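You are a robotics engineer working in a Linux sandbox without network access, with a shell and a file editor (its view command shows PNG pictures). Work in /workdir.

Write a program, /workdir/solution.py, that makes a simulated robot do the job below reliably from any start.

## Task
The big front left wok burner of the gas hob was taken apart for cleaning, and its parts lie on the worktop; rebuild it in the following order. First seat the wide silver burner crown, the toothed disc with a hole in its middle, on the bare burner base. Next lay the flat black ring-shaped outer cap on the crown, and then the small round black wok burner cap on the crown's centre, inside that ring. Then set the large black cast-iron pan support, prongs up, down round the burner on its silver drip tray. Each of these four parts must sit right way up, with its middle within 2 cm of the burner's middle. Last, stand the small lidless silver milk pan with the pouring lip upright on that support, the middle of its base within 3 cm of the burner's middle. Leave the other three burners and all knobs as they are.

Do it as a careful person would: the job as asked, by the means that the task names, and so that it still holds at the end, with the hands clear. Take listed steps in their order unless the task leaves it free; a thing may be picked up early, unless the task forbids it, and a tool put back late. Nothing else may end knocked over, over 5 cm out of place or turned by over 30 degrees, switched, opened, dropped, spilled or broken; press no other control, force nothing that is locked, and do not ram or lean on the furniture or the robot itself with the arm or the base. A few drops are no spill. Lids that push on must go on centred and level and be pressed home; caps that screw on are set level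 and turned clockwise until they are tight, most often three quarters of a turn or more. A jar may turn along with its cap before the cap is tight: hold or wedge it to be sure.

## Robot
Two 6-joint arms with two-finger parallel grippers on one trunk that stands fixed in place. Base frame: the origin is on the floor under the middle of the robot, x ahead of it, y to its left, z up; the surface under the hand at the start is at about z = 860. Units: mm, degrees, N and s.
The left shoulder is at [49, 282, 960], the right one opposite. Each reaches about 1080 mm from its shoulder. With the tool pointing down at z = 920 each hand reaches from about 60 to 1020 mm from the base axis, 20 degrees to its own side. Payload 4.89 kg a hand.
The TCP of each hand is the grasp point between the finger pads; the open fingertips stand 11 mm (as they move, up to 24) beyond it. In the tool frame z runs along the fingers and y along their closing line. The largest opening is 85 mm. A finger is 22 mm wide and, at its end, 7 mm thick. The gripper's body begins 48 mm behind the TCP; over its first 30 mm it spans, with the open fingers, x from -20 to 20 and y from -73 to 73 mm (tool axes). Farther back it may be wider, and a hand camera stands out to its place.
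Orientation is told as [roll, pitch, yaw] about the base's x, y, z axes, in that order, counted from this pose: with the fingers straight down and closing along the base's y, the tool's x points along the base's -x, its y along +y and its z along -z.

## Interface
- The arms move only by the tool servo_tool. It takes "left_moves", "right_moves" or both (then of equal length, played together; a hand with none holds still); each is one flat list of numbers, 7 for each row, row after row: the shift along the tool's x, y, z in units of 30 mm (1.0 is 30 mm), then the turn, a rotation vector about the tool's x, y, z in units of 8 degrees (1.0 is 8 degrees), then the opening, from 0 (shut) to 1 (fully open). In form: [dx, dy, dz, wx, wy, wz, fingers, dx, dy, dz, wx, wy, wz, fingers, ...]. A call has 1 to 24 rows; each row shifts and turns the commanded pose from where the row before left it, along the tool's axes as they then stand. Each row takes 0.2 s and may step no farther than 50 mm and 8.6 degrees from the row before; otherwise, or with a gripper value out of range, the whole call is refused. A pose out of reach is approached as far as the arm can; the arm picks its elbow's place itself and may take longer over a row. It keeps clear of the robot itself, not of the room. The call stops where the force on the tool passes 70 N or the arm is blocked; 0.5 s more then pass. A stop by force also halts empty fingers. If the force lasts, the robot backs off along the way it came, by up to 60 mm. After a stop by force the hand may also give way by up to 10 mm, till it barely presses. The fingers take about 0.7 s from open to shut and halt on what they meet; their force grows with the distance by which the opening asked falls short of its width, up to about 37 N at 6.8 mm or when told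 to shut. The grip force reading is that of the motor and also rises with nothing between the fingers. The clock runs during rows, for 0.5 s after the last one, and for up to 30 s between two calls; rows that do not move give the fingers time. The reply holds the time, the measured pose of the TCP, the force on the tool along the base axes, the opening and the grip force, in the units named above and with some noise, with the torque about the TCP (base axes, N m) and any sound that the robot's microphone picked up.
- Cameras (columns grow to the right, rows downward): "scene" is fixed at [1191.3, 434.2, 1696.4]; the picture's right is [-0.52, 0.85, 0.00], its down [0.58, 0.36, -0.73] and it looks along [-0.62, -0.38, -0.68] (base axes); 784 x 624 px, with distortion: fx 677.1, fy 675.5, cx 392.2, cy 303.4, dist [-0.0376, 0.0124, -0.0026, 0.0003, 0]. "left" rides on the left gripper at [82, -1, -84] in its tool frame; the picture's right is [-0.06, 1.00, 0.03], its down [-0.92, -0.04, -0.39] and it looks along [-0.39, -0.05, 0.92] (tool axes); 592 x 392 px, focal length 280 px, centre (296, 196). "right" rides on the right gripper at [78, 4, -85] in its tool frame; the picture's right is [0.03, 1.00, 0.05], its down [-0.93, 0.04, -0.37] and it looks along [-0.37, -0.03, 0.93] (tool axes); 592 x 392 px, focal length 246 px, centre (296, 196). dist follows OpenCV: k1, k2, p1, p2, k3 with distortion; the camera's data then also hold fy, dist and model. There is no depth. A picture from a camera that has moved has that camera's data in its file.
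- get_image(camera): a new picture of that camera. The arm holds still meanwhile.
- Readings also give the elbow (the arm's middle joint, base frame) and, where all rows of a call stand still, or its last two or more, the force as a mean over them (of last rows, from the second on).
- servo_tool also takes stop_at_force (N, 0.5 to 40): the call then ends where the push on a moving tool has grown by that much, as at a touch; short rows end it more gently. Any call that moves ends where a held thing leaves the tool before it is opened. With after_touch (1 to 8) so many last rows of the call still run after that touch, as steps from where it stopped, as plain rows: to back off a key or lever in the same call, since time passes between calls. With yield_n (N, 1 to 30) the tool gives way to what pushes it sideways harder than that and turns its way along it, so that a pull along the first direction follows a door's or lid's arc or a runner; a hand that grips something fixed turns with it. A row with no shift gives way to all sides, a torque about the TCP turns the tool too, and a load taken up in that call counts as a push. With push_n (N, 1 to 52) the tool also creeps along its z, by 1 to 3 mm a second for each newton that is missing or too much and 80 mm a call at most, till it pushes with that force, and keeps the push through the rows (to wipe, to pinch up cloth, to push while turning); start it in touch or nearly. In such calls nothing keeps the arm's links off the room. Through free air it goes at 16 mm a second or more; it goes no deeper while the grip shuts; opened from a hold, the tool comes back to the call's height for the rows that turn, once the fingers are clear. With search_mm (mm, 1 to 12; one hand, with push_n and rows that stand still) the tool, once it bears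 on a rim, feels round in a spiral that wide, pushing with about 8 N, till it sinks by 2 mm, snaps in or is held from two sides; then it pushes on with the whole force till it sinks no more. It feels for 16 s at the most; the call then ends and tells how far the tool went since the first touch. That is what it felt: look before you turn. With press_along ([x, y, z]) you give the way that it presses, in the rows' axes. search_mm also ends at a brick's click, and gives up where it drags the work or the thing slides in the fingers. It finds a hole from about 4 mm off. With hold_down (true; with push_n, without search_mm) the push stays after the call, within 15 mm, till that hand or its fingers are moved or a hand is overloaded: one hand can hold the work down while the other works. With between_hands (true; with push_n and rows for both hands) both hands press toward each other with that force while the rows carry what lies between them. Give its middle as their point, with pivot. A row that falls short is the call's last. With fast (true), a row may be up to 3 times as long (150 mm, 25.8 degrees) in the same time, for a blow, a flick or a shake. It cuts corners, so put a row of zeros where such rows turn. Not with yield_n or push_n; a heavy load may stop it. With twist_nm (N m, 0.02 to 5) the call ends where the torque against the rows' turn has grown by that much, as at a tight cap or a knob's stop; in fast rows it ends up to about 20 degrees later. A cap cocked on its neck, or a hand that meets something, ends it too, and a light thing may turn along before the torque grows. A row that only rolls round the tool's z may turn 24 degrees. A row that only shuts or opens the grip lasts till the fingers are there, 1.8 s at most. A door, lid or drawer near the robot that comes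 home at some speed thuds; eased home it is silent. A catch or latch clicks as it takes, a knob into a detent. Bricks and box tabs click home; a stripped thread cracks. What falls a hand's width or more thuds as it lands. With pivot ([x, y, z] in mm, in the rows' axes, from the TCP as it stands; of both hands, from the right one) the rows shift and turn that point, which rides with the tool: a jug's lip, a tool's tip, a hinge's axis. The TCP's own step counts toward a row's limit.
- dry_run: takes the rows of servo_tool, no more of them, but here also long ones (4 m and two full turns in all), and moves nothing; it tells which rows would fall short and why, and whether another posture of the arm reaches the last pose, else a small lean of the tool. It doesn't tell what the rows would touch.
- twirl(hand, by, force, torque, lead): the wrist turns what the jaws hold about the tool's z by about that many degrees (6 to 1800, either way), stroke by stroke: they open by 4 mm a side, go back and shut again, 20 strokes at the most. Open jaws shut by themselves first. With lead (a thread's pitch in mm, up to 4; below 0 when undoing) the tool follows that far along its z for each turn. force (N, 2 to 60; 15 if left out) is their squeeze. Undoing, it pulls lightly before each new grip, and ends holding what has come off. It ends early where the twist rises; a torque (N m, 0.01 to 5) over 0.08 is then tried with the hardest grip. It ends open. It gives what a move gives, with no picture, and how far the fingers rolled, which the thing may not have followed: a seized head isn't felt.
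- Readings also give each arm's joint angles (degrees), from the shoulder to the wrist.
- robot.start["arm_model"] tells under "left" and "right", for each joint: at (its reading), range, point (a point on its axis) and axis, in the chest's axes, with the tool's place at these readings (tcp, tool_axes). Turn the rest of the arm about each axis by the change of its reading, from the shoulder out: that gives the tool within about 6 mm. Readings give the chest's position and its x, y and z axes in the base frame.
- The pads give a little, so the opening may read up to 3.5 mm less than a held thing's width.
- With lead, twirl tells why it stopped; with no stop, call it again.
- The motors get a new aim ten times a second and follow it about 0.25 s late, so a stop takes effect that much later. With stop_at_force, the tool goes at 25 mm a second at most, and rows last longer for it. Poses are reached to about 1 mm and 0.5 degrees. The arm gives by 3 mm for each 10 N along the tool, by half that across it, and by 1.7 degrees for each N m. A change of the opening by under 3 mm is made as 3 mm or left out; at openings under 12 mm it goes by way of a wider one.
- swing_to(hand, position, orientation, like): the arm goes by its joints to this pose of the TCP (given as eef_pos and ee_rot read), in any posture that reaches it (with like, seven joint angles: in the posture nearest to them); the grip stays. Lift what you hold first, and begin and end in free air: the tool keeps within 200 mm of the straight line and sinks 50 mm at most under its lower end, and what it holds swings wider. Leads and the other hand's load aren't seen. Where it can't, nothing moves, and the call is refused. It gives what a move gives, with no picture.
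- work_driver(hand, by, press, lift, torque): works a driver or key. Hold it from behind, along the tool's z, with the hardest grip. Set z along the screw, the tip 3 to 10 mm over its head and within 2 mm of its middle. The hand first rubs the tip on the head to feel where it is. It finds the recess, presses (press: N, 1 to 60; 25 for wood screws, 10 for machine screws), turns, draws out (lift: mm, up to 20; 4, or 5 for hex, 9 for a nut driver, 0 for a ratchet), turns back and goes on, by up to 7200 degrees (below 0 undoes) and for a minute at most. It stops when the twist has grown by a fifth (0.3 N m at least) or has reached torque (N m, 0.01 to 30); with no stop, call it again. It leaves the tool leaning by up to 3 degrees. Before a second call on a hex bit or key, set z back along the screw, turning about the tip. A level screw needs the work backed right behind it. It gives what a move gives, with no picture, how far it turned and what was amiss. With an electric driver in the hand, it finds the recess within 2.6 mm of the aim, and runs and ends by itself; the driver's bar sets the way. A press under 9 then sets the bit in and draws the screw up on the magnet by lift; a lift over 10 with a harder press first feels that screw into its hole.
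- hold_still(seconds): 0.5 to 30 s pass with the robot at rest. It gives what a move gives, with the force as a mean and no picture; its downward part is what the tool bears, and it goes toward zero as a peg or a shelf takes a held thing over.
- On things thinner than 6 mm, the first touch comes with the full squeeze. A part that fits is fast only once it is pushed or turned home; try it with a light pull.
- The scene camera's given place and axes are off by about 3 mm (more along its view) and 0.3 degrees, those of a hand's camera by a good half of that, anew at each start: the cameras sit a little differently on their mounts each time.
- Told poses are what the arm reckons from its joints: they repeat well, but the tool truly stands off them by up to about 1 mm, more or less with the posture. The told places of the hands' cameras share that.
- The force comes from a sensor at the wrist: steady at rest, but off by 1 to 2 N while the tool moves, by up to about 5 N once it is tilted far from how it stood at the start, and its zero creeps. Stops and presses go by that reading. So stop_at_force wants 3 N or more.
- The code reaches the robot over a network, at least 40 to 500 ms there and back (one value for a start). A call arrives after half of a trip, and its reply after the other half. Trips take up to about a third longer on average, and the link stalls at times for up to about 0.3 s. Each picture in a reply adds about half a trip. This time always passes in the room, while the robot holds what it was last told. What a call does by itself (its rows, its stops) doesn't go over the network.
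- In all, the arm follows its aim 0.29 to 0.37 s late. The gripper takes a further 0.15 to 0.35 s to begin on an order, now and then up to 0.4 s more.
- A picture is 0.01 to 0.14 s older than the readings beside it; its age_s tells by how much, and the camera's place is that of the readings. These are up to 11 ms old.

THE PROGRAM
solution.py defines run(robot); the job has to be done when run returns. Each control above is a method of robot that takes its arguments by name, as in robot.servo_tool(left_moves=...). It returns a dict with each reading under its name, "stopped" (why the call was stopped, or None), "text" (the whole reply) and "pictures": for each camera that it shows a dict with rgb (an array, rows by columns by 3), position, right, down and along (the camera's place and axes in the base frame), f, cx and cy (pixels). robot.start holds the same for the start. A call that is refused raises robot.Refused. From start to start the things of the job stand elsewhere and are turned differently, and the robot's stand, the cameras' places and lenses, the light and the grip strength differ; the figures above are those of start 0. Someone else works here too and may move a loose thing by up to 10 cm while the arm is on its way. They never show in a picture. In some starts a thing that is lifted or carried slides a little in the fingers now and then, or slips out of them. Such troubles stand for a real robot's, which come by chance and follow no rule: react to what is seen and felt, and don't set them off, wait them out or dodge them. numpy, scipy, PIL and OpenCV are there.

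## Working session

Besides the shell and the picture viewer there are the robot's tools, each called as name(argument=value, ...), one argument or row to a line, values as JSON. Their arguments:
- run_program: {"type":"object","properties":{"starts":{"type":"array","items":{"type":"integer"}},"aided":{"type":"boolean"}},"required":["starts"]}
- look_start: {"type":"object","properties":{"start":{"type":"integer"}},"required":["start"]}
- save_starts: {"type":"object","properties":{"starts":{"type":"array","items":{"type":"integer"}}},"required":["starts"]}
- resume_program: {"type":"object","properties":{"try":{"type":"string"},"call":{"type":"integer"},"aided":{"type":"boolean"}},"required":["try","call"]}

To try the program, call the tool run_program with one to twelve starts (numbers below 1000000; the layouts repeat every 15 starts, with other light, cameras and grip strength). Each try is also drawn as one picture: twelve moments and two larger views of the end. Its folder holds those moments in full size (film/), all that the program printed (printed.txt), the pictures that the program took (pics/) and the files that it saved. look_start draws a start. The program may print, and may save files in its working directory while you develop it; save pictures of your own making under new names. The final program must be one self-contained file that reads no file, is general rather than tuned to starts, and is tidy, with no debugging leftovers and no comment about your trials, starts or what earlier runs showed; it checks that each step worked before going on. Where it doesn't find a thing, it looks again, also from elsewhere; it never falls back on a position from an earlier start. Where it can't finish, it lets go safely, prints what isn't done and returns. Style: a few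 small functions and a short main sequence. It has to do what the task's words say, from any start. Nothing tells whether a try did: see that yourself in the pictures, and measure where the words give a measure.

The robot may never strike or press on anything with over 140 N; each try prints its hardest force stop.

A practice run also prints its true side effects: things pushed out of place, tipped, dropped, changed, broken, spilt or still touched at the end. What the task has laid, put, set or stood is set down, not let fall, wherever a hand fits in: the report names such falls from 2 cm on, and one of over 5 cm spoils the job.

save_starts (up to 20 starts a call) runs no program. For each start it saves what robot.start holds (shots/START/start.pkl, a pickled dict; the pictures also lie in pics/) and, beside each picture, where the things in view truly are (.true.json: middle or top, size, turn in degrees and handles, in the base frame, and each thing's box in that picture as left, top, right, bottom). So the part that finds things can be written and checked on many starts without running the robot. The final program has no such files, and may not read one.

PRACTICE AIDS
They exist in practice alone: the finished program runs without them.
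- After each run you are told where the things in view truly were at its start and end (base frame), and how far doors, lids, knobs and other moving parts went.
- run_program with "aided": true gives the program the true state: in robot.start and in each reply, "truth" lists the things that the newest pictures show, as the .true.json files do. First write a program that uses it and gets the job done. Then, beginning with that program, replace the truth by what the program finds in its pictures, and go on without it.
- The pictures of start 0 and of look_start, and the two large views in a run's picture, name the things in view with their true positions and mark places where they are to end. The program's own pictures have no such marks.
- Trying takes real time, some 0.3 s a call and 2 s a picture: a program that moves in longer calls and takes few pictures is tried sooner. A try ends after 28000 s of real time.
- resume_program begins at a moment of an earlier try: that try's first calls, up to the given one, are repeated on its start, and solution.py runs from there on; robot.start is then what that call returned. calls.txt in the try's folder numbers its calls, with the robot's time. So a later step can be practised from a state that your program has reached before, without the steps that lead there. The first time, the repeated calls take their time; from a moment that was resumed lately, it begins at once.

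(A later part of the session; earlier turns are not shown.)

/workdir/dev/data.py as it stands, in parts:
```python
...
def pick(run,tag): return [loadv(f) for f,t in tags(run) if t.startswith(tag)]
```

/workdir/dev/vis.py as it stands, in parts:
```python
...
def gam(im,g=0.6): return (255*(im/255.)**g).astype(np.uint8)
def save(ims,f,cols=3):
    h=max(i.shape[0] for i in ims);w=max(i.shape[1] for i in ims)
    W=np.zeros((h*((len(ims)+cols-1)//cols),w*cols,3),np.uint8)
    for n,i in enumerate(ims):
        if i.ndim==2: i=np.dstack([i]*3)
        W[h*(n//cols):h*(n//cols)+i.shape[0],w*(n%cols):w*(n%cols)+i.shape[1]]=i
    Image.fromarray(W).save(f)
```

View /workdir/pics/m.png

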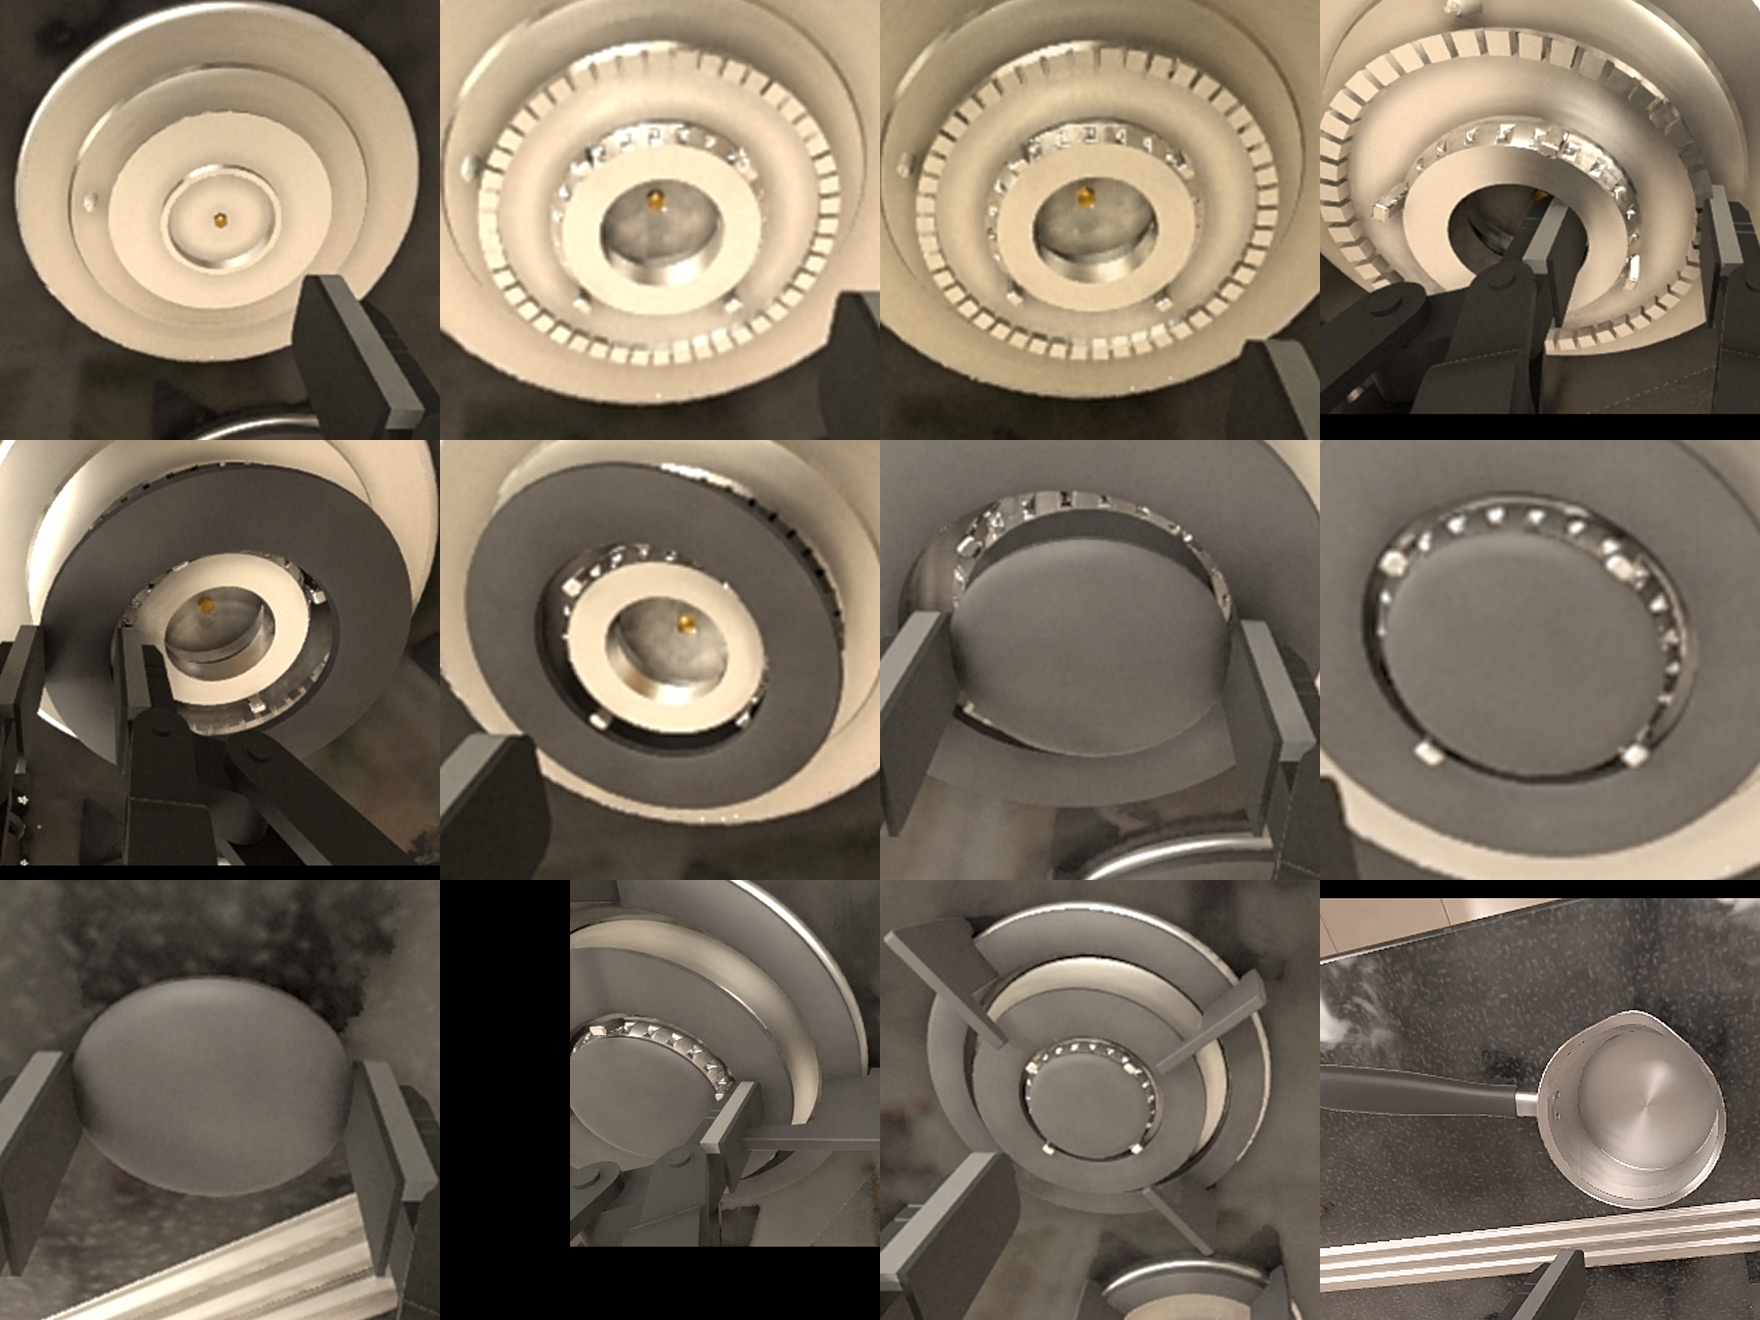

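```bash
cd /workdir && ls && cat dev/a1.py
```

```text
dev
pics
runs
shots
solution.py
start0
tab.py
import itertools, json
from dataclasses import dataclass
import cv2
import numpy as np
from scipy.spatial.transform import Rotation

UP = np.array([0.0, 0.0, 1.0])
FINGERS_DOWN = np.diag([-1.0, 1.0, -1.0])

@dataclass(frozen=True)
class Grip:
    radius: float
    height: float
    depth: float
    width: float
    opening: float
    sides: tuple = tuple(range(0, 360, 15))
    twists: tuple = (90, -90)
    leans: tuple = (0, 5, -5, 10, -10, 15, -15, 20, -20)

CROWN,RING,CAP,SUP,PAN,BASE='wok burner crown','ring-shaped outer burner cap','wok burner cap','large pan support','milk pan','wok burner base'
GRIPS={CROWN:Grip(36.5,15,9,37.5,60),RING:Grip(47.3,2,1.5,25.5,42,leans=(0,4,-4,8,-8)),CAP:Grip(0,6,3.5,60,74),
 SUP:Grip(77.5,50,20,57.5,80,sides=(45,135,225,315)),PAN:Grip(103,61,21,24.8,55,sides=(0,),twists=(0,),leans=(-38,))}
SEAT={CROWN:0,RING:17,CAP:19.5,SUP:-12,PAN:43.5}
OVER={CROWN:20,RING:40,CAP:40,SUP:42,PAN:62}

def heading(degrees):
    return np.array([np.cos(np.radians(degrees)), np.sin(np.radians(degrees)), 0.0])
def bearing(v):
    return np.degrees(np.arctan2(v[1], v[0]))
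def wrap(degrees, period=360):
    return (degrees + period / 2) % period - period / 2
def turn(vector):
    return Rotation.from_rotvec(vector, degrees=True).as_matrix()
def tool_axes(yaw, lean=0.0):
    return turn(UP * yaw) @ turn([0, -lean, 0]) @ FINGERS_DOWN
def finger_length(gap):
    return np.interp(gap, [12, 24, 35, 45, 60, 70, 85], [24.2, 23.8, 22.9, 21.7, 18.8, 16.2, 10.7])

class Hand:
    def __init__(self, robot, side):
        self.robot, self.side, self.state = robot, side, robot.start
        self.base = np.add(robot.start["arm_model"][side]["point"][0], robot.start["chest position"])
        self.opening = 85.0
    def read(self, name):
        return np.array(self.state[f"{self.side}_{name}"])
    @property
    def pose(self):
        return self.read("eef_pos"), Rotation.from_euler("xyz", self.read("ee_rot"), degrees=True).as_matrix() @ FINGERS_DOWN
    def posture(self, point, axes):
        wrist = point - 242 * axes[:, 2] - self.base
        plane = bearing(wrist) + np.sign(self.base[1]) * np.degrees(np.arcsin(min(1, 134 / np.hypot(*wrist[:2]))))
        link = np.cross(axes[:, 2], heading(plane + 90))
        link /= np.linalg.norm(link)
        forearm = wrist - 100 * link
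        return plane, np.hypot(forearm @ heading(plane), forearm[2]), bearing(-link @ axes)
    def reaches(self, point, axes):
        _, span, roll = self.posture(point, axes)
        return 300 < span < 813 and abs(roll) < 166
    def send(self, rows, **stop):
        for first in range(0, len(rows), 24):
            moves = [float(v) for row in rows[first:first + 24] for v in (*row, self.opening / 85)]
            self.state = self.robot.servo_tool(**{f"{self.side}_moves": moves}, **stop)
            LAST[0]=self.state
            if self.state["stopped"]:
                log('   STOP',self.state['stopped'][:70])
                return False
        return True
    def go(self, point, axes, step=40.0, **stop):
        here, now = self.pose
        yaws, tilts = [], []
        for p, r in ((here, now), (point, axes)):
            plane = self.posture(p, r)[0]
            yaws.append(plane + wrap(bearing(r[:, 1]) - 90 - plane))
            tilts.append(Rotation.from_matrix(tool_axes(yaws[-1]).T @ r).as_rotvec(degrees=True))
        angle = abs(yaws[1] - yaws[0]) + np.linalg.norm(tilts[1] - tilts[0])
        count = int(max(np.linalg.norm(point - here) / step, angle / 8)) + 1
        rows = []
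        for yaw, tilt in zip(np.linspace(*yaws, count + 1)[1:], np.linspace(*tilts, count + 1)[1:]):
            then = tool_axes(yaw) @ turn(tilt)
            rows.append([*(now.T @ (point - here) / count / 30), *Rotation.from_matrix(now.T @ then).as_rotvec(degrees=True) / 8])
            now = then
        return self.send(rows + [[0] * 6], **stop)
    def shift(self, by, **how):
        point, axes = self.pose
        return self.go(point + by, axes, **how)
    def set_fingers(self, opening):
        self.opening = min(opening, 85.0)
        self.send([[0] * 6])

LAST=[None]
def log(*a):
    with open('log.txt','a') as f: print(*a,file=f)
def truth(n):
    t=LAST[0]['truth']; t=t['things'] if isinstance(t,dict) else t
    return {x['name']:x for x in t}.get(n)
def where(n):
    t=truth(n); c=np.array(t['centre']); c[2]-={CROWN:14.2,RING:2.1,CAP:4.5,SUP:27.8,PAN:49.2}[n]
    if n==PAN: c+=-heading(t['yaw'])*76+heading(t['yaw']+90)*3
    return c,t['yaw']
def show(h,tag,n):
    t=truth(n) or {}
    log(tag,h.state['time_s'],h.read('eef_pos'),'F',h.read('ft_force'),'gap',h.read('finger_gap'),h.read('finger_force'),'| TRUE',t.get('centre'),t.get('yaw'),'tilt',t.get('tilt'))
N=[0]
def snap(h,tag):
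    r=h.robot.get_image(camera=h.side); LAST[0]=r; p=r['pictures'][h.side]; N[0]+=1
    np.savez_compressed(f'v{N[0]:03d}.npz',meta=json.dumps(dict(tag=tag,side=h.side,truth=r['truth'],gap=float(h.read('finger_gap')))),tcp=h.pose[0],axes=h.pose[1],**p)
def grasp_pose(g,c,side,twist,lean):
    axes=tool_axes(side+twist,lean)
    return c+heading(side)*g.radius+UP*g.height-axes[:,2]*(finger_length(g.width)-g.depth),axes
def plan(hands,n,c,yaw,B,lugs):
    g=GRIPS[n]; best=None
    for h,twist,lean in itertools.product(hands,g.twists,g.leans):
        def options(c,sides):
            for s in sides:
                p,R=grasp_pose(g,c,s,twist,lean)
                if h.reaches(p,R):
                    _,span,roll=h.posture(p,R)
                    yield max(0,span-780)*0.3+abs(roll)*0.03+max(0,abs(roll)-100)*0.2,s
        a=min(options(c+UP*40,yaw+np.array(g.sides)),default=None)
        b=min(options(B+UP*OVER[n],np.arange(0,360,5) if n not in(RING,CAP) else [s for s in np.arange(0,360,5) if abs(wrap(s-lugs-45,90))<12]),default=None)
        if a and b:
            cost=a[0]+b[0]+abs(lean)*(3 if n==RING else 1)
            if best is None or cost<best[0]: best=(cost,h,twist,lean,a[1],b[1])
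    return best
def view(h,c,height,yaw,lean,side,tag):
    R=tool_axes(yaw,lean)
    d=R@np.array([-0.2,0,0.98])
    p=c+heading(yaw+90)*side+d*height/d[2]-R@np.array([80,0,-84.])
    while not h.reaches(p,R): p=p-heading(bearing(p-h.base))*5
    h.go(p,R); snap(h,tag)
def run(robot):
    LAST[0]=robot.start
    L,Rr=hands=[Hand(robot,s) for s in('left','right')]
    B=np.array(truth(BASE)['top'])
    rng=np.random.default_rng(int(robot.start['left_eef_pos'][0]*10))
    Rr.go(np.array([500,-350,1230.]),tool_axes(0)); snap(Rr,'survey')
    L.go(np.array([500,250,1230.]),tool_axes(0)); snap(L,'survey')
    L.go(np.array([760,200,1180.]),tool_axes(0)); snap(L,'survey')
    for s in(-60,60): view(L,B,210,-15,0,s,'base')
    for n in GRIPS:
        log('=====',n); g=GRIPS[n]
        for attempt in range(3):
            c,yaw=where(n); pl=plan(hands,n,c,yaw,B,truth(CROWN)['yaw']+7)
            if pl is None: log('NO PLAN'); return
            h=pl[1]; o=L if h is Rr else Rr
            o.go(np.array([450,np.sign(o.base[1])*450,1200]),tool_axes(0))
            h.opening=85
            for s in(-55,55): view(h,c,{SUP:260,PAN:300}.get(n,220),h.posture(c,tool_axes(0))[0],0,s,'pair '+n)
            for k in range(6):
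                c,yaw=where(n); pl=plan([h],n,c,yaw,B,truth(CROWN)['yaw']+7)
                if pl is None: log('NO PLAN'); return
                _,h,twist,lean,s0,s1=pl
                p,R=grasp_pose(g,c,s0,twist,lean)
                q=p+UP*70
                while not h.reaches(q,R): q=q-heading(bearing(q-h.base))*5
                h.go(q,R); snap(h,'pre '+n)
                if np.linalg.norm(where(n)[0]-c)<2 and k: break
            log('plan',h.side,pl[2:],'tilt',truth(n)['tilt'],c)
            if truth(n)['tilt']>5: return
            h.opening=g.opening; h.go(p+UP*35,R)
            if n in(RING,CAP):
                h.go(p+UP*6,R,step=10); h.go(p-UP*12,R,step=1.2,stop_at_force=4)
                z=h.pose[0][2]-finger_length(g.opening)*np.cos(np.radians(lean))-11*abs(np.sin(np.radians(lean)))
                log('surface',z)
                p[2]+=z-c[2]+(11*abs(np.sin(np.radians(lean))) if n==RING else 0); h.go(p,R)
            else: h.go(p,R,step=5,stop_at_force=6)
            show(h,'at',n); h.set_fingers(0); show(h,'shut',n)
            if abs(h.read('finger_gap')-g.width)>4: h.set_fingers(g.opening); h.shift(UP*100); continue
            h.shift(UP*15,step=5); show(h,'lift',n); snap(h,'held '+n)
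            P,Q=grasp_pose(g,B+UP*OVER[n],s1,twist,lean)
            q=h.pose[0]; q[2]=max(P[2],B[2]+40+q[2]-15-c[2])
            while not h.reaches(q,R): q=q-heading(bearing(q-h.base))*5
            ok=h.go(q,R,step=20) and h.go(P,Q,step=30)
            show(h,'over',n); snap(h,'over '+n)
            if not ok or h.read('finger_gap')<g.width-6:
                h.state=robot.hold_still(seconds=2); LAST[0]=robot.get_image(camera='scene'); show(h,'LOST',n); h.shift(UP*40); continue
            goal=B+UP*SEAT[n]
            if n in(RING,CAP): goal[:2]=where(CROWN)[0][:2]
            off=heading(rng.uniform(0,360))*rng.uniform(0,{CROWN:5,RING:4,CAP:2.5,SUP:5,PAN:5}[n])*ERR
            d=goal+off-where(n)[0]
            h.go(h.pose[0]+d*[1,1,0],Q); h.shift(UP*(d[2]+14),step=5,stop_at_force=8); show(h,'near',n)
            off=where(n)[0]-goal
            h.shift(-UP*20,step=1.2,stop_at_force={SUP:10,PAN:8}.get(n,5)); show(h,'down',n); snap(h,'down '+n)
            dz=where(n)[0][2]-goal[2]
            h.set_fingers(g.width+10); show(h,'open',n)
            h.go(h.pose[0]-Q[:,2]*35,Q,step=10); h.opening=85
            if n==PAN: h.shift(-Q[:,2]*50); snap(h,'placed '+n)
            else:
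                for s in(-50,50): view(h,B,230,h.posture(B,tool_axes(0))[0],0,s,'placed '+n)
            log('RESULT',n[-10:],'lean',lean,'off',off[:2].round(1),'touch dz',round(dz,1),'end',(where(n)[0]-goal).round(1),'tilt',truth(n)['tilt'])
            break
    Rr.go(np.array([500,-400,1200.]),tool_axes(0))
ERR=1
```

```bash
cd /workdir && cat dev/data.py dev/vis.py dev/mont.py; ls runs; ls runs/006_start5 | head -80; cat runs/006_start5/log.txt | head -80
```

```text
import numpy as np,glob,json
def loadv(f):
    d=np.load(f); c={k:(d[k] if d[k].ndim else d[k].item()) for k in d.files}; m=json.loads(c.pop('meta')); t=m.get('truth') or []; t=t['things'] if isinstance(t,dict) else t
    c.update(m); c['T']={x['name']:x for x in t}; c['file']=f; return c
def tags(run):
    return [(f,json.loads(str(np.load(f)['meta']))['tag']) for f in sorted(glob.glob(f'{run}/v*.npz'))]
def pick(run,tag): return [loadv(f) for f,t in tags(run) if t.startswith(tag)]
import json,numpy as np,cv2
from PIL import Image
def load(f):
    d=json.load(open(f[:-4]+'.json')); d={k:(np.array(v) if isinstance(v,list) else v) for k,v in d.items()}
    d['rgb']=np.array(Image.open(f).convert('RGB')); return d
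def proj(c,P):
    d=np.asarray(P,float)-c['position']; z=d@c['along']; x=d@c['right']/z; y=d@c['down']/z
    if 'dist' in c:
        k1,k2,p1,p2,k3=c['dist']; r=x*x+y*y; g=1+k1*r+k2*r*r+k3*r**3
        x,y=x*g+2*p1*x*y+p2*(r+2*x*x),y*g+p1*(r+2*y*y)+2*p2*x*y
    return np.stack([c['cx']+c['f']*x,c['cy']+c.get('fy',c['f'])*y],-1)-0.5
def rect(c,o,u,v,hw,hh,s=4,grid=10):
    a,b=np.meshgrid(np.arange(-hw*s,hw*s+1)/s,np.arange(-hh*s,hh*s+1)/s)
    P=np.array(o,float)+a[...,None]*np.array(u,float)+b[...,None]*np.array(v,float)
    m=proj(c,P).astype(np.float32)
    im=cv2.remap(c['rgb'],m[...,0],m[...,1],cv2.INTER_CUBIC)
    if grid:
        g=(np.abs(a%grid)<1e-6)&(np.abs(b%grid)<1e-6)
        g=cv2.dilate(g.astype(np.uint8),np.ones((2,2)))>0
        im[g]=(255,0,0)
        cv2.drawMarker(im,(int(hw*s),int(hh*s)),(0,255,0),0,10)
    return im
def gam(im,g=0.6): return (255*(im/255.)**g).astype(np.uint8)
def save(ims,f,cols=3):
    h=max(i.shape[0] for i in ims);w=max(i.shape[1] for i in ims)
    W=np.zeros((h*((len(ims)+cols-1)//cols),w*cols,3),np.uint8)
    for n,i in enumerate(ims):
        if i.ndim==2: i=np.dstack([i]*3)
        W[h*(n//cols):h*(n//cols)+i.shape[0],w*(n%cols):w*(n%cols)+i.shape[1]]=i
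    Image.fromarray(W).save(f)
import sys,glob
from PIL import Image,ImageDraw
def mont(files,out,cols=3,scale=1.0):
    ims=[Image.open(f).convert('RGB') for f in files]
    w=int(max(i.width for i in ims)*scale);h=int(max(i.height for i in ims)*scale)
    W=Image.new('RGB',(w*cols,h*((len(ims)+cols-1)//cols)))
    for n,(i,f) in enumerate(zip(ims,files)):
        i=i.resize((int(i.width*scale),int(i.height*scale)),Image.LANCZOS)
        ImageDraw.Draw(i).text((3,3),'/'.join(f.split('/')[-3:]),fill=(255,255,0))
        W.paste(i,(w*(n%cols),h*(n//cols)))
    W.save(out)
if __name__=='__main__':
    mont(sys.argv[4:],sys.argv[1],int(sys.argv[2]),float(sys.argv[3]))
002_start0
003_start0
004_start0
005_start0
005_start1
005_start2
006_start0
006_start1
006_start10
006_start12
006_start2
006_start3
006_start4
006_start5
006_start6
006_start7
006_start8
006_start9
calls.txt
film
film.png
log.txt
pics
printed.txt
solution.py
v001.npz
v002.npz
v003.npz
v004.npz
v005.npz
v006.npz
v007.npz
v008.npz
v009.npz
v010.npz
v011.npz
v012.npz
v013.npz
v014.npz
v015.npz
v016.npz
v017.npz
v018.npz
v019.npz
v020.npz
v021.npz
v022.npz
v023.npz
v024.npz
v025.npz
v026.npz
v027.npz
v028.npz
v029.npz
v030.npz
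v031.npz
v032.npz
v033.npz
v034.npz
v035.npz
v036.npz
v037.npz
v038.npz
v039.npz
v040.npz
v041.npz
v042.npz
v043.npz
v044.npz
v045.npz
v046.npz
v047.npz
v048.npz
v049.npz
v050.npz
v051.npz
v052.npz
v053.npz
v054.npz
v055.npz
v056.npz
v057.npz
v058.npz
v059.npz
v060.npz
v061.npz
v062.npz
v063.npz
v064.npz
v065.npz
v066.npz
v067.npz
===== wok burner crown
plan left (-90, 0, np.float64(75.0), np.int64(145)) tilt 0 [541.  110.  867.8]
at 27.2 [550.3 145.2 896.9] F [ 0.  -0.2  0.7] gap 60.5 0.1 | TRUE [541.0, 110.0, 882.0] -30.0 tilt 0
shut 29.6 [550.3 145.  897.1] F [ 0.3 -0.3  0.3] gap 37.8 27.8 | TRUE [542.0, 112.0, 882.0] -30.0 tilt 0
lift 31.5 [550.1 144.9 911.5] F [-0.1 -0.6 -1.7] gap 37.8 27.8 | TRUE [542.0, 112.0, 896.0] -30.0 tilt 0
   STOP stopped in row 6 (left hand): the held thing left the tool; the comman
over 33.7 [ 550.5  145.3 1006.1] F [ 0.3 -0.1  0.4] gap 25.7 1.8 | TRUE [547.0, 118.0, 882.0] -49.0 tilt 0
LOST 36.9 [ 550.3  145.2 1005.9] F [ 0.3 -0.4  0.5] gap 0.0 21.6 | TRUE [547.0, 118.0, 882.0] -49.0 tilt 0
plan left (-90, 0, np.float64(71.0), np.int64(145)) tilt 0 [547.  118.  867.8]
at 53.1 [559.1 151.7 896.2] F [ 0.7 -0.2 -0.1] gap 60.5 0.0 | TRUE [547.0, 118.0, 882.0] -49.0 tilt 0
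shut 55.3 [558.9 151.7 896.2] F [-0.2  0.8  0.4] gap 37.8 27.6 | TRUE [547.0, 120.0, 882.0] -49.0 tilt 0
lift 57.2 [558.7 151.7 911.1] F [ 0.  -0.4 -1.7] gap 37.8 27.8 | TRUE [547.0, 120.0, 897.0] -49.0 tilt 0
over 62.8 [847.7 116.7 985.8] F [-0.3 -0.1 -1.4] gap 37.8 27.7 | TRUE [875.0, 97.0, 972.0] 25.0 tilt 1
near 66.1 [848.4 115.5 979.1] F [ 0.4  0.  -1. ] gap 36.7 24.6 | TRUE [876.0, 96.0, 965.0] 29.0 tilt 1
   STOP stopped in row 14 (left hand): the force on the tool changed by as muc
down 69.7 [848.8 115.4 966.6] F [ 1.  -1.2  1.7] gap 36.7 24.9 | TRUE [876.0, 96.0, 952.0] 29.0 tilt 1
open 71.6 [848.8 115.4 966.6] F [ 0.2 -0.6  0.7] gap 48.0 0.1 | TRUE [876.0, 96.0, 952.0] 29.0 tilt 0
RESULT rner crown lean 0 off [-1.  0.] touch dz 0.8 end [-1.   0.   0.8] tilt 0
===== ring-shaped outer burner cap
plan left (-90, 0, np.float64(420.0), np.int64(160)) tilt 0 [565.  -89.  866.9]
   STOP stopped in row 10 (left hand): the force on the tool changed by as muc
surface 867.44
at 97.8 [588.1 -48.5 891.3] F [-0.4 -0.1  0.2] gap 42.5 0.1 | TRUE [565.0, -89.0, 869.0] 75.0 tilt 0
shut 99.6 [588.6 -49.  891.7] F [ 0.3 -0.1 -0.3] gap 22.6 27.2 | TRUE [565.0, -89.0, 870.0] 75.0 tilt 0
lift 101.5 [588.2 -48.5 906.4] F [-0.1 -0.2 -1.4] gap 22.6 28.6 | TRUE [565.0, -89.0, 884.0] 75.0 tilt 0
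   STOP stopped in row 10 (left hand): the held thing left the tool; the comma
over 106.8 [ 770.8   72.4 1002. ] F [0.  0.  0.1] gap 0.0 20.8 | TRUE [737.0, 16.0, 927.0] 140.0 tilt 0
LOST 110.0 [ 771.    72.5 1001.6] F [-0.3 -0.1 -0.2] gap 0.0 21.6 | TRUE [737.0, 16.0, 927.0] 140.0 tilt 0
plan left (90, 0, np.float64(245.0), np.int64(180)) tilt 0 [737.   16.  924.9]
   STOP stopped in row 11 (left hand): the force on the tool changed by as muc
surface 925.44
at 130.6 [716.6 -27.3 949.6] F [ 0.   0.  -0.4] gap 42.1 0.1 | TRUE [737.0, 16.0, 927.0] 140.0 tilt 0
shut 132.1 [716.6 -27.3 949.6] F [ 0.3 -0.3 -0.3] gap 22.6 27.5 | TRUE [736.0, 15.0, 928.0] 140.0 tilt 0
lift 134.0 [716.5 -27.3 964.5] F [-0.2 -0.3 -1.2] gap 22.6 27.1 | TRUE [736.0, 15.0, 942.0] 140.0 tilt 0
over 138.8 [ 829.    96.5 1001.2] F [ 0.3 -0.3 -1.9] gap 22.6 28.4 | TRUE [876.0, 97.0, 979.0] 76.0 tilt 0
near 142.0 [829.1  93.  992.1] F [ 0.2 -0.6 -1.1] gap 22.6 28.3 | TRUE [876.0, 93.0, 971.0] 76.0 tilt 1
   STOP stopped in row 7 (left hand): the force on the tool changed by as much
down 144.1 [829.2  92.2 989.9] F [-0.6 -0.5  0. ] gap 22.6 27.2 | TRUE [876.0, 92.0, 968.0] 76.0 tilt 1
open 146.0 [829.3  92.4 989.9] F [-0.5  0.2  0. ] gap 35.1 0.1 | TRUE [876.0, 92.0, 964.0] 75.0 tilt 8
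RESULT burner cap lean 0 off [ 0. -3.] touch dz 11.9 end [ 0.  -4.   7.9] tilt 8
===== wok burner cap
plan left (90, 5, np.float64(233.0), np.int64(255)) tilt 0 [ 592.  -283.   867.5]
   STOP stopped in row 15 (left hand): the force on the tool changed by as muc
surface 867.5640182778908
at 173.4 [ 590.9 -282.2  888.7] F [ 0.3 -0.1 -0.3] gap 74.5 0.0 | TRUE [592.0, -283.0, 872.0] -67.0 tilt 0
shut 175.8 [ 590.9 -282.1  888.8] F [ 0.3 -0.2 -0.2] gap 59.7 27.2 | TRUE [592.0, -283.0, 872.0] -67.0 tilt 0
lift 177.8 [ 590.7 -282.   903.9] F [-0.2 -0.1 -0.5] gap 59.7 27.5 | TRUE [592.0, -283.0, 887.0] -67.0 tilt 0
over 184.6 [875.5  96.3 999.6] F [-0.6 -0.9 -0.9] gap 59.7 27.5 | TRUE [877.0, 96.0, 983.0] -45.0 tilt 0
near 187.8 [875.5  96.4 992.2] F [ 0.1 -0.1  0.6] gap 59.7 27.6 | TRUE [877.0, 96.0, 975.0] -45.0 tilt 0
   STOP stopped in row 6 (left hand): the force on the tool changed by as much
down 189.8 [875.5  96.7 989.9] F [ 0.4 -0.8  1.6] gap 59.7 27.4 | TRUE [877.0, 97.0, 973.0] -45.0 tilt 1
open 191.9 [875.4  97.  988.7] F [ 0.6 -0.1 -0.4] gap 71.0 0.1 | TRUE [876.0, 97.0, 962.0] -43.0 tilt 0
RESULT burner cap lean 5 off [1. 0.] touch dz 12.0 end [0. 1. 1.] tilt 0
===== large pan support
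plan left (-90, 0, np.float64(137.0), np.int64(115)) tilt 0 [537.  311.  867.2]
at 213.8 [480.5 363.1 916.5] F [-0.4 -0.5  0.2] gap 80.3 0.0 | TRUE [537.0, 311.0, 895.0] 2.0 tilt 0
shut 216.2 [480.5 363.1 916.6] F [-0.1 -0.1  0.3] gap 57.7 27.7 | TRUE [537.0, 311.0, 895.0] 2.0 tilt 0
lift 218.1 [479.8 363.2 930.5] F [-0.1  0.1 -6.5] gap 57.7 27.4 | TRUE [537.0, 311.0, 909.0] 2.0 tilt 0
over 224.5 [ 844.1  165.2 1027.8] F [ 0.   0.1 -6.2] gap 57.7 26.9 | TRUE [878.0, 96.0, 1007.0] -20.0 tilt 0
near 229.2 [844.1 164.  987.8] F [-0.5 -0.5 -6.4] gap 57.7 27.4 | TRUE [878.0, 95.0, 967.0] -20.0 tilt 0
   STOP stopped in row 14 (left hand): the force on the tool changed by as muc
down 232.8 [844.2 164.4 978.3] F [ 0.4 -0.4 -3.5] gap 57.7 27.5 | TRUE [878.0, 95.0, 958.0] -20.0 tilt 1
open 234.7 [844.4 163.6 978.2] F [0.1 0.1 0.3] gap 67.1 0.0 | TRUE [877.0, 96.0, 953.0] -20.0 tilt 0
RESULT an support lean 0 off [ 1. -1.] touch dz 5.2 end [0.  0.  0.2] tilt 0
===== milk pan
plan right (0, -38, np.float64(-110.0), np.int64(265)) tilt 0 [ 542.81260876 -414.60942125  867.8       ]
at 260.4 [ 506.8 -513.1  931.1] F [ 0.3  0.1 -2.1] gap 55.4 0.0 | TRUE [514.0, -486.0, 916.0] -110.0 tilt 0
shut 262.8 [ 506.7 -513.1  931.2] F [ 0.   0.  -3.1] gap 25.0 27.6 | TRUE [513.0, -485.0, 917.0] -110.0 tilt 0
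lift 264.7 [ 507.3 -512.8  945.9] F [-0.1  0.6 -7.9] gap 25.0 27.6 | TRUE [514.0, -485.0, 931.0] -110.0 tilt 0
   STOP stopped in row 7 (right hand): the held thing left the tool; the comma
over 267.0 [ 506.1 -513.1 1061.9] F [ 0.1  0.1 -4.3] gap 0.0 20.4 | TRUE [514.0, -483.0, 917.0] -110.0 tilt 0
LOST 270.2 [ 506.3 -513.1 1061.9] F [-0.1 -0.1 -4.3] gap 0.0 21.2 | TRUE [514.0, -483.0, 917.0] -110.0 tilt 0
plan right (0, -38, np.float64(-110.0), np.int64(265)) tilt 0 [ 542.81260876 -412.60942125  867.8       ]
at 291.8 [ 507.4 -512.1  931.2] F [-0.2 -0.3 -1.7] gap 55.4 0.1 | TRUE [514.0, -484.0, 916.0] -110.0 tilt 0
shut 294.2 [ 507.6 -511.2  930.4] F [-0.4  1.  -3.3] gap 25.0 27.6 | TRUE [514.0, -483.0, 916.0] -110.0 tilt 0
lift 296.1 [ 507.2 -511.7  946.1] F [ 0.2  0.4 -7.9] gap 25.0 27.9 | TRUE [514.0, -484.0, 932.0] -110.0 tilt 0
over 304.1 [ 868.5   -9.  1063.1] F [-0.2 -1.  -7.5] gap 25.0 27.7 | TRUE [868.0, 20.0, 1049.0] -95.0 tilt 1
near 307.4 [ 872.    -6.8 1058.4] F [ 0.2 -0.3 -7.3] gap 25.0 27.8 | TRUE [872.0, 21.0, 1044.0] -96.0 tilt 0
   STOP stopped in row 18 (right hand): the force on the tool changed by as mu
down 311.9 [ 872.3   -7.2 1043.3] F [ 0.3  0.5 -5.5] gap 25.0 27.7 | TRUE [872.0, 22.0, 1029.0] -95.0 tilt 1
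```

View /workdir/start0/pics/000_scene.png

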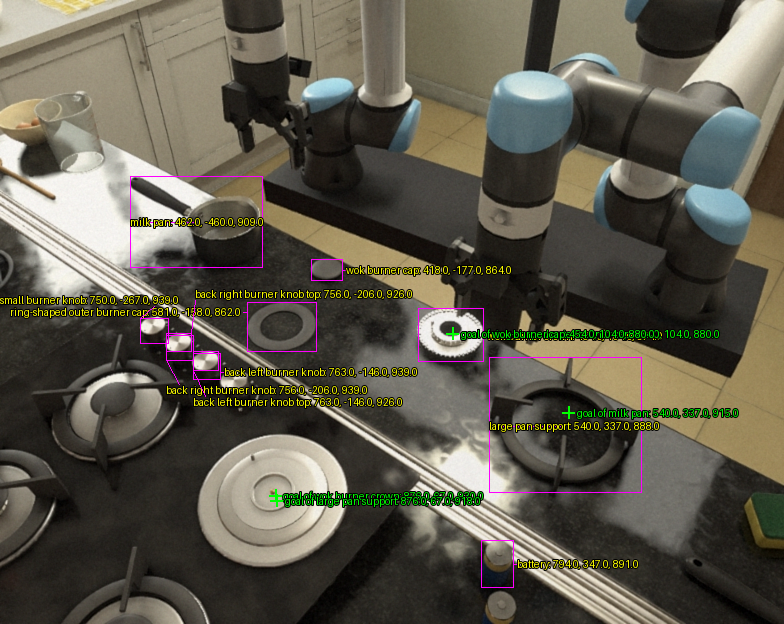

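```bash
cd /workdir/dev && cat > show.py <<'E'
import sys,cv2,numpy as np
from data import *
from vis import *
def sheet(items,out,cols=3,scale=1.0,g=0.7):
    ims=[]
    for c in items:
        im=gam(c['rgb'],g).copy()
        cv2.putText(im,c['file'].split('/')[-2][-7:]+' '+c['file'][-7:-4]+' '+c['tag'][:22],(4,14),0,0.45,(255,255,0),1)
        ims.append(cv2.resize(im,None,fx=scale,fy=scale,interpolation=cv2.INTER_AREA))
    save(ims,out,cols)
if __name__=='__main__':
    tag=sys.argv[1]; items=[]
    for s in sys.argv[3:]: items+=pick(f'../runs/006_start{s}',tag)[:int(sys.argv[2])]
    sheet(items,'../pics/sheet.png',3,1.0)
E
python show.py survey 3 0 3 5 9
```

```text
(no output)
```

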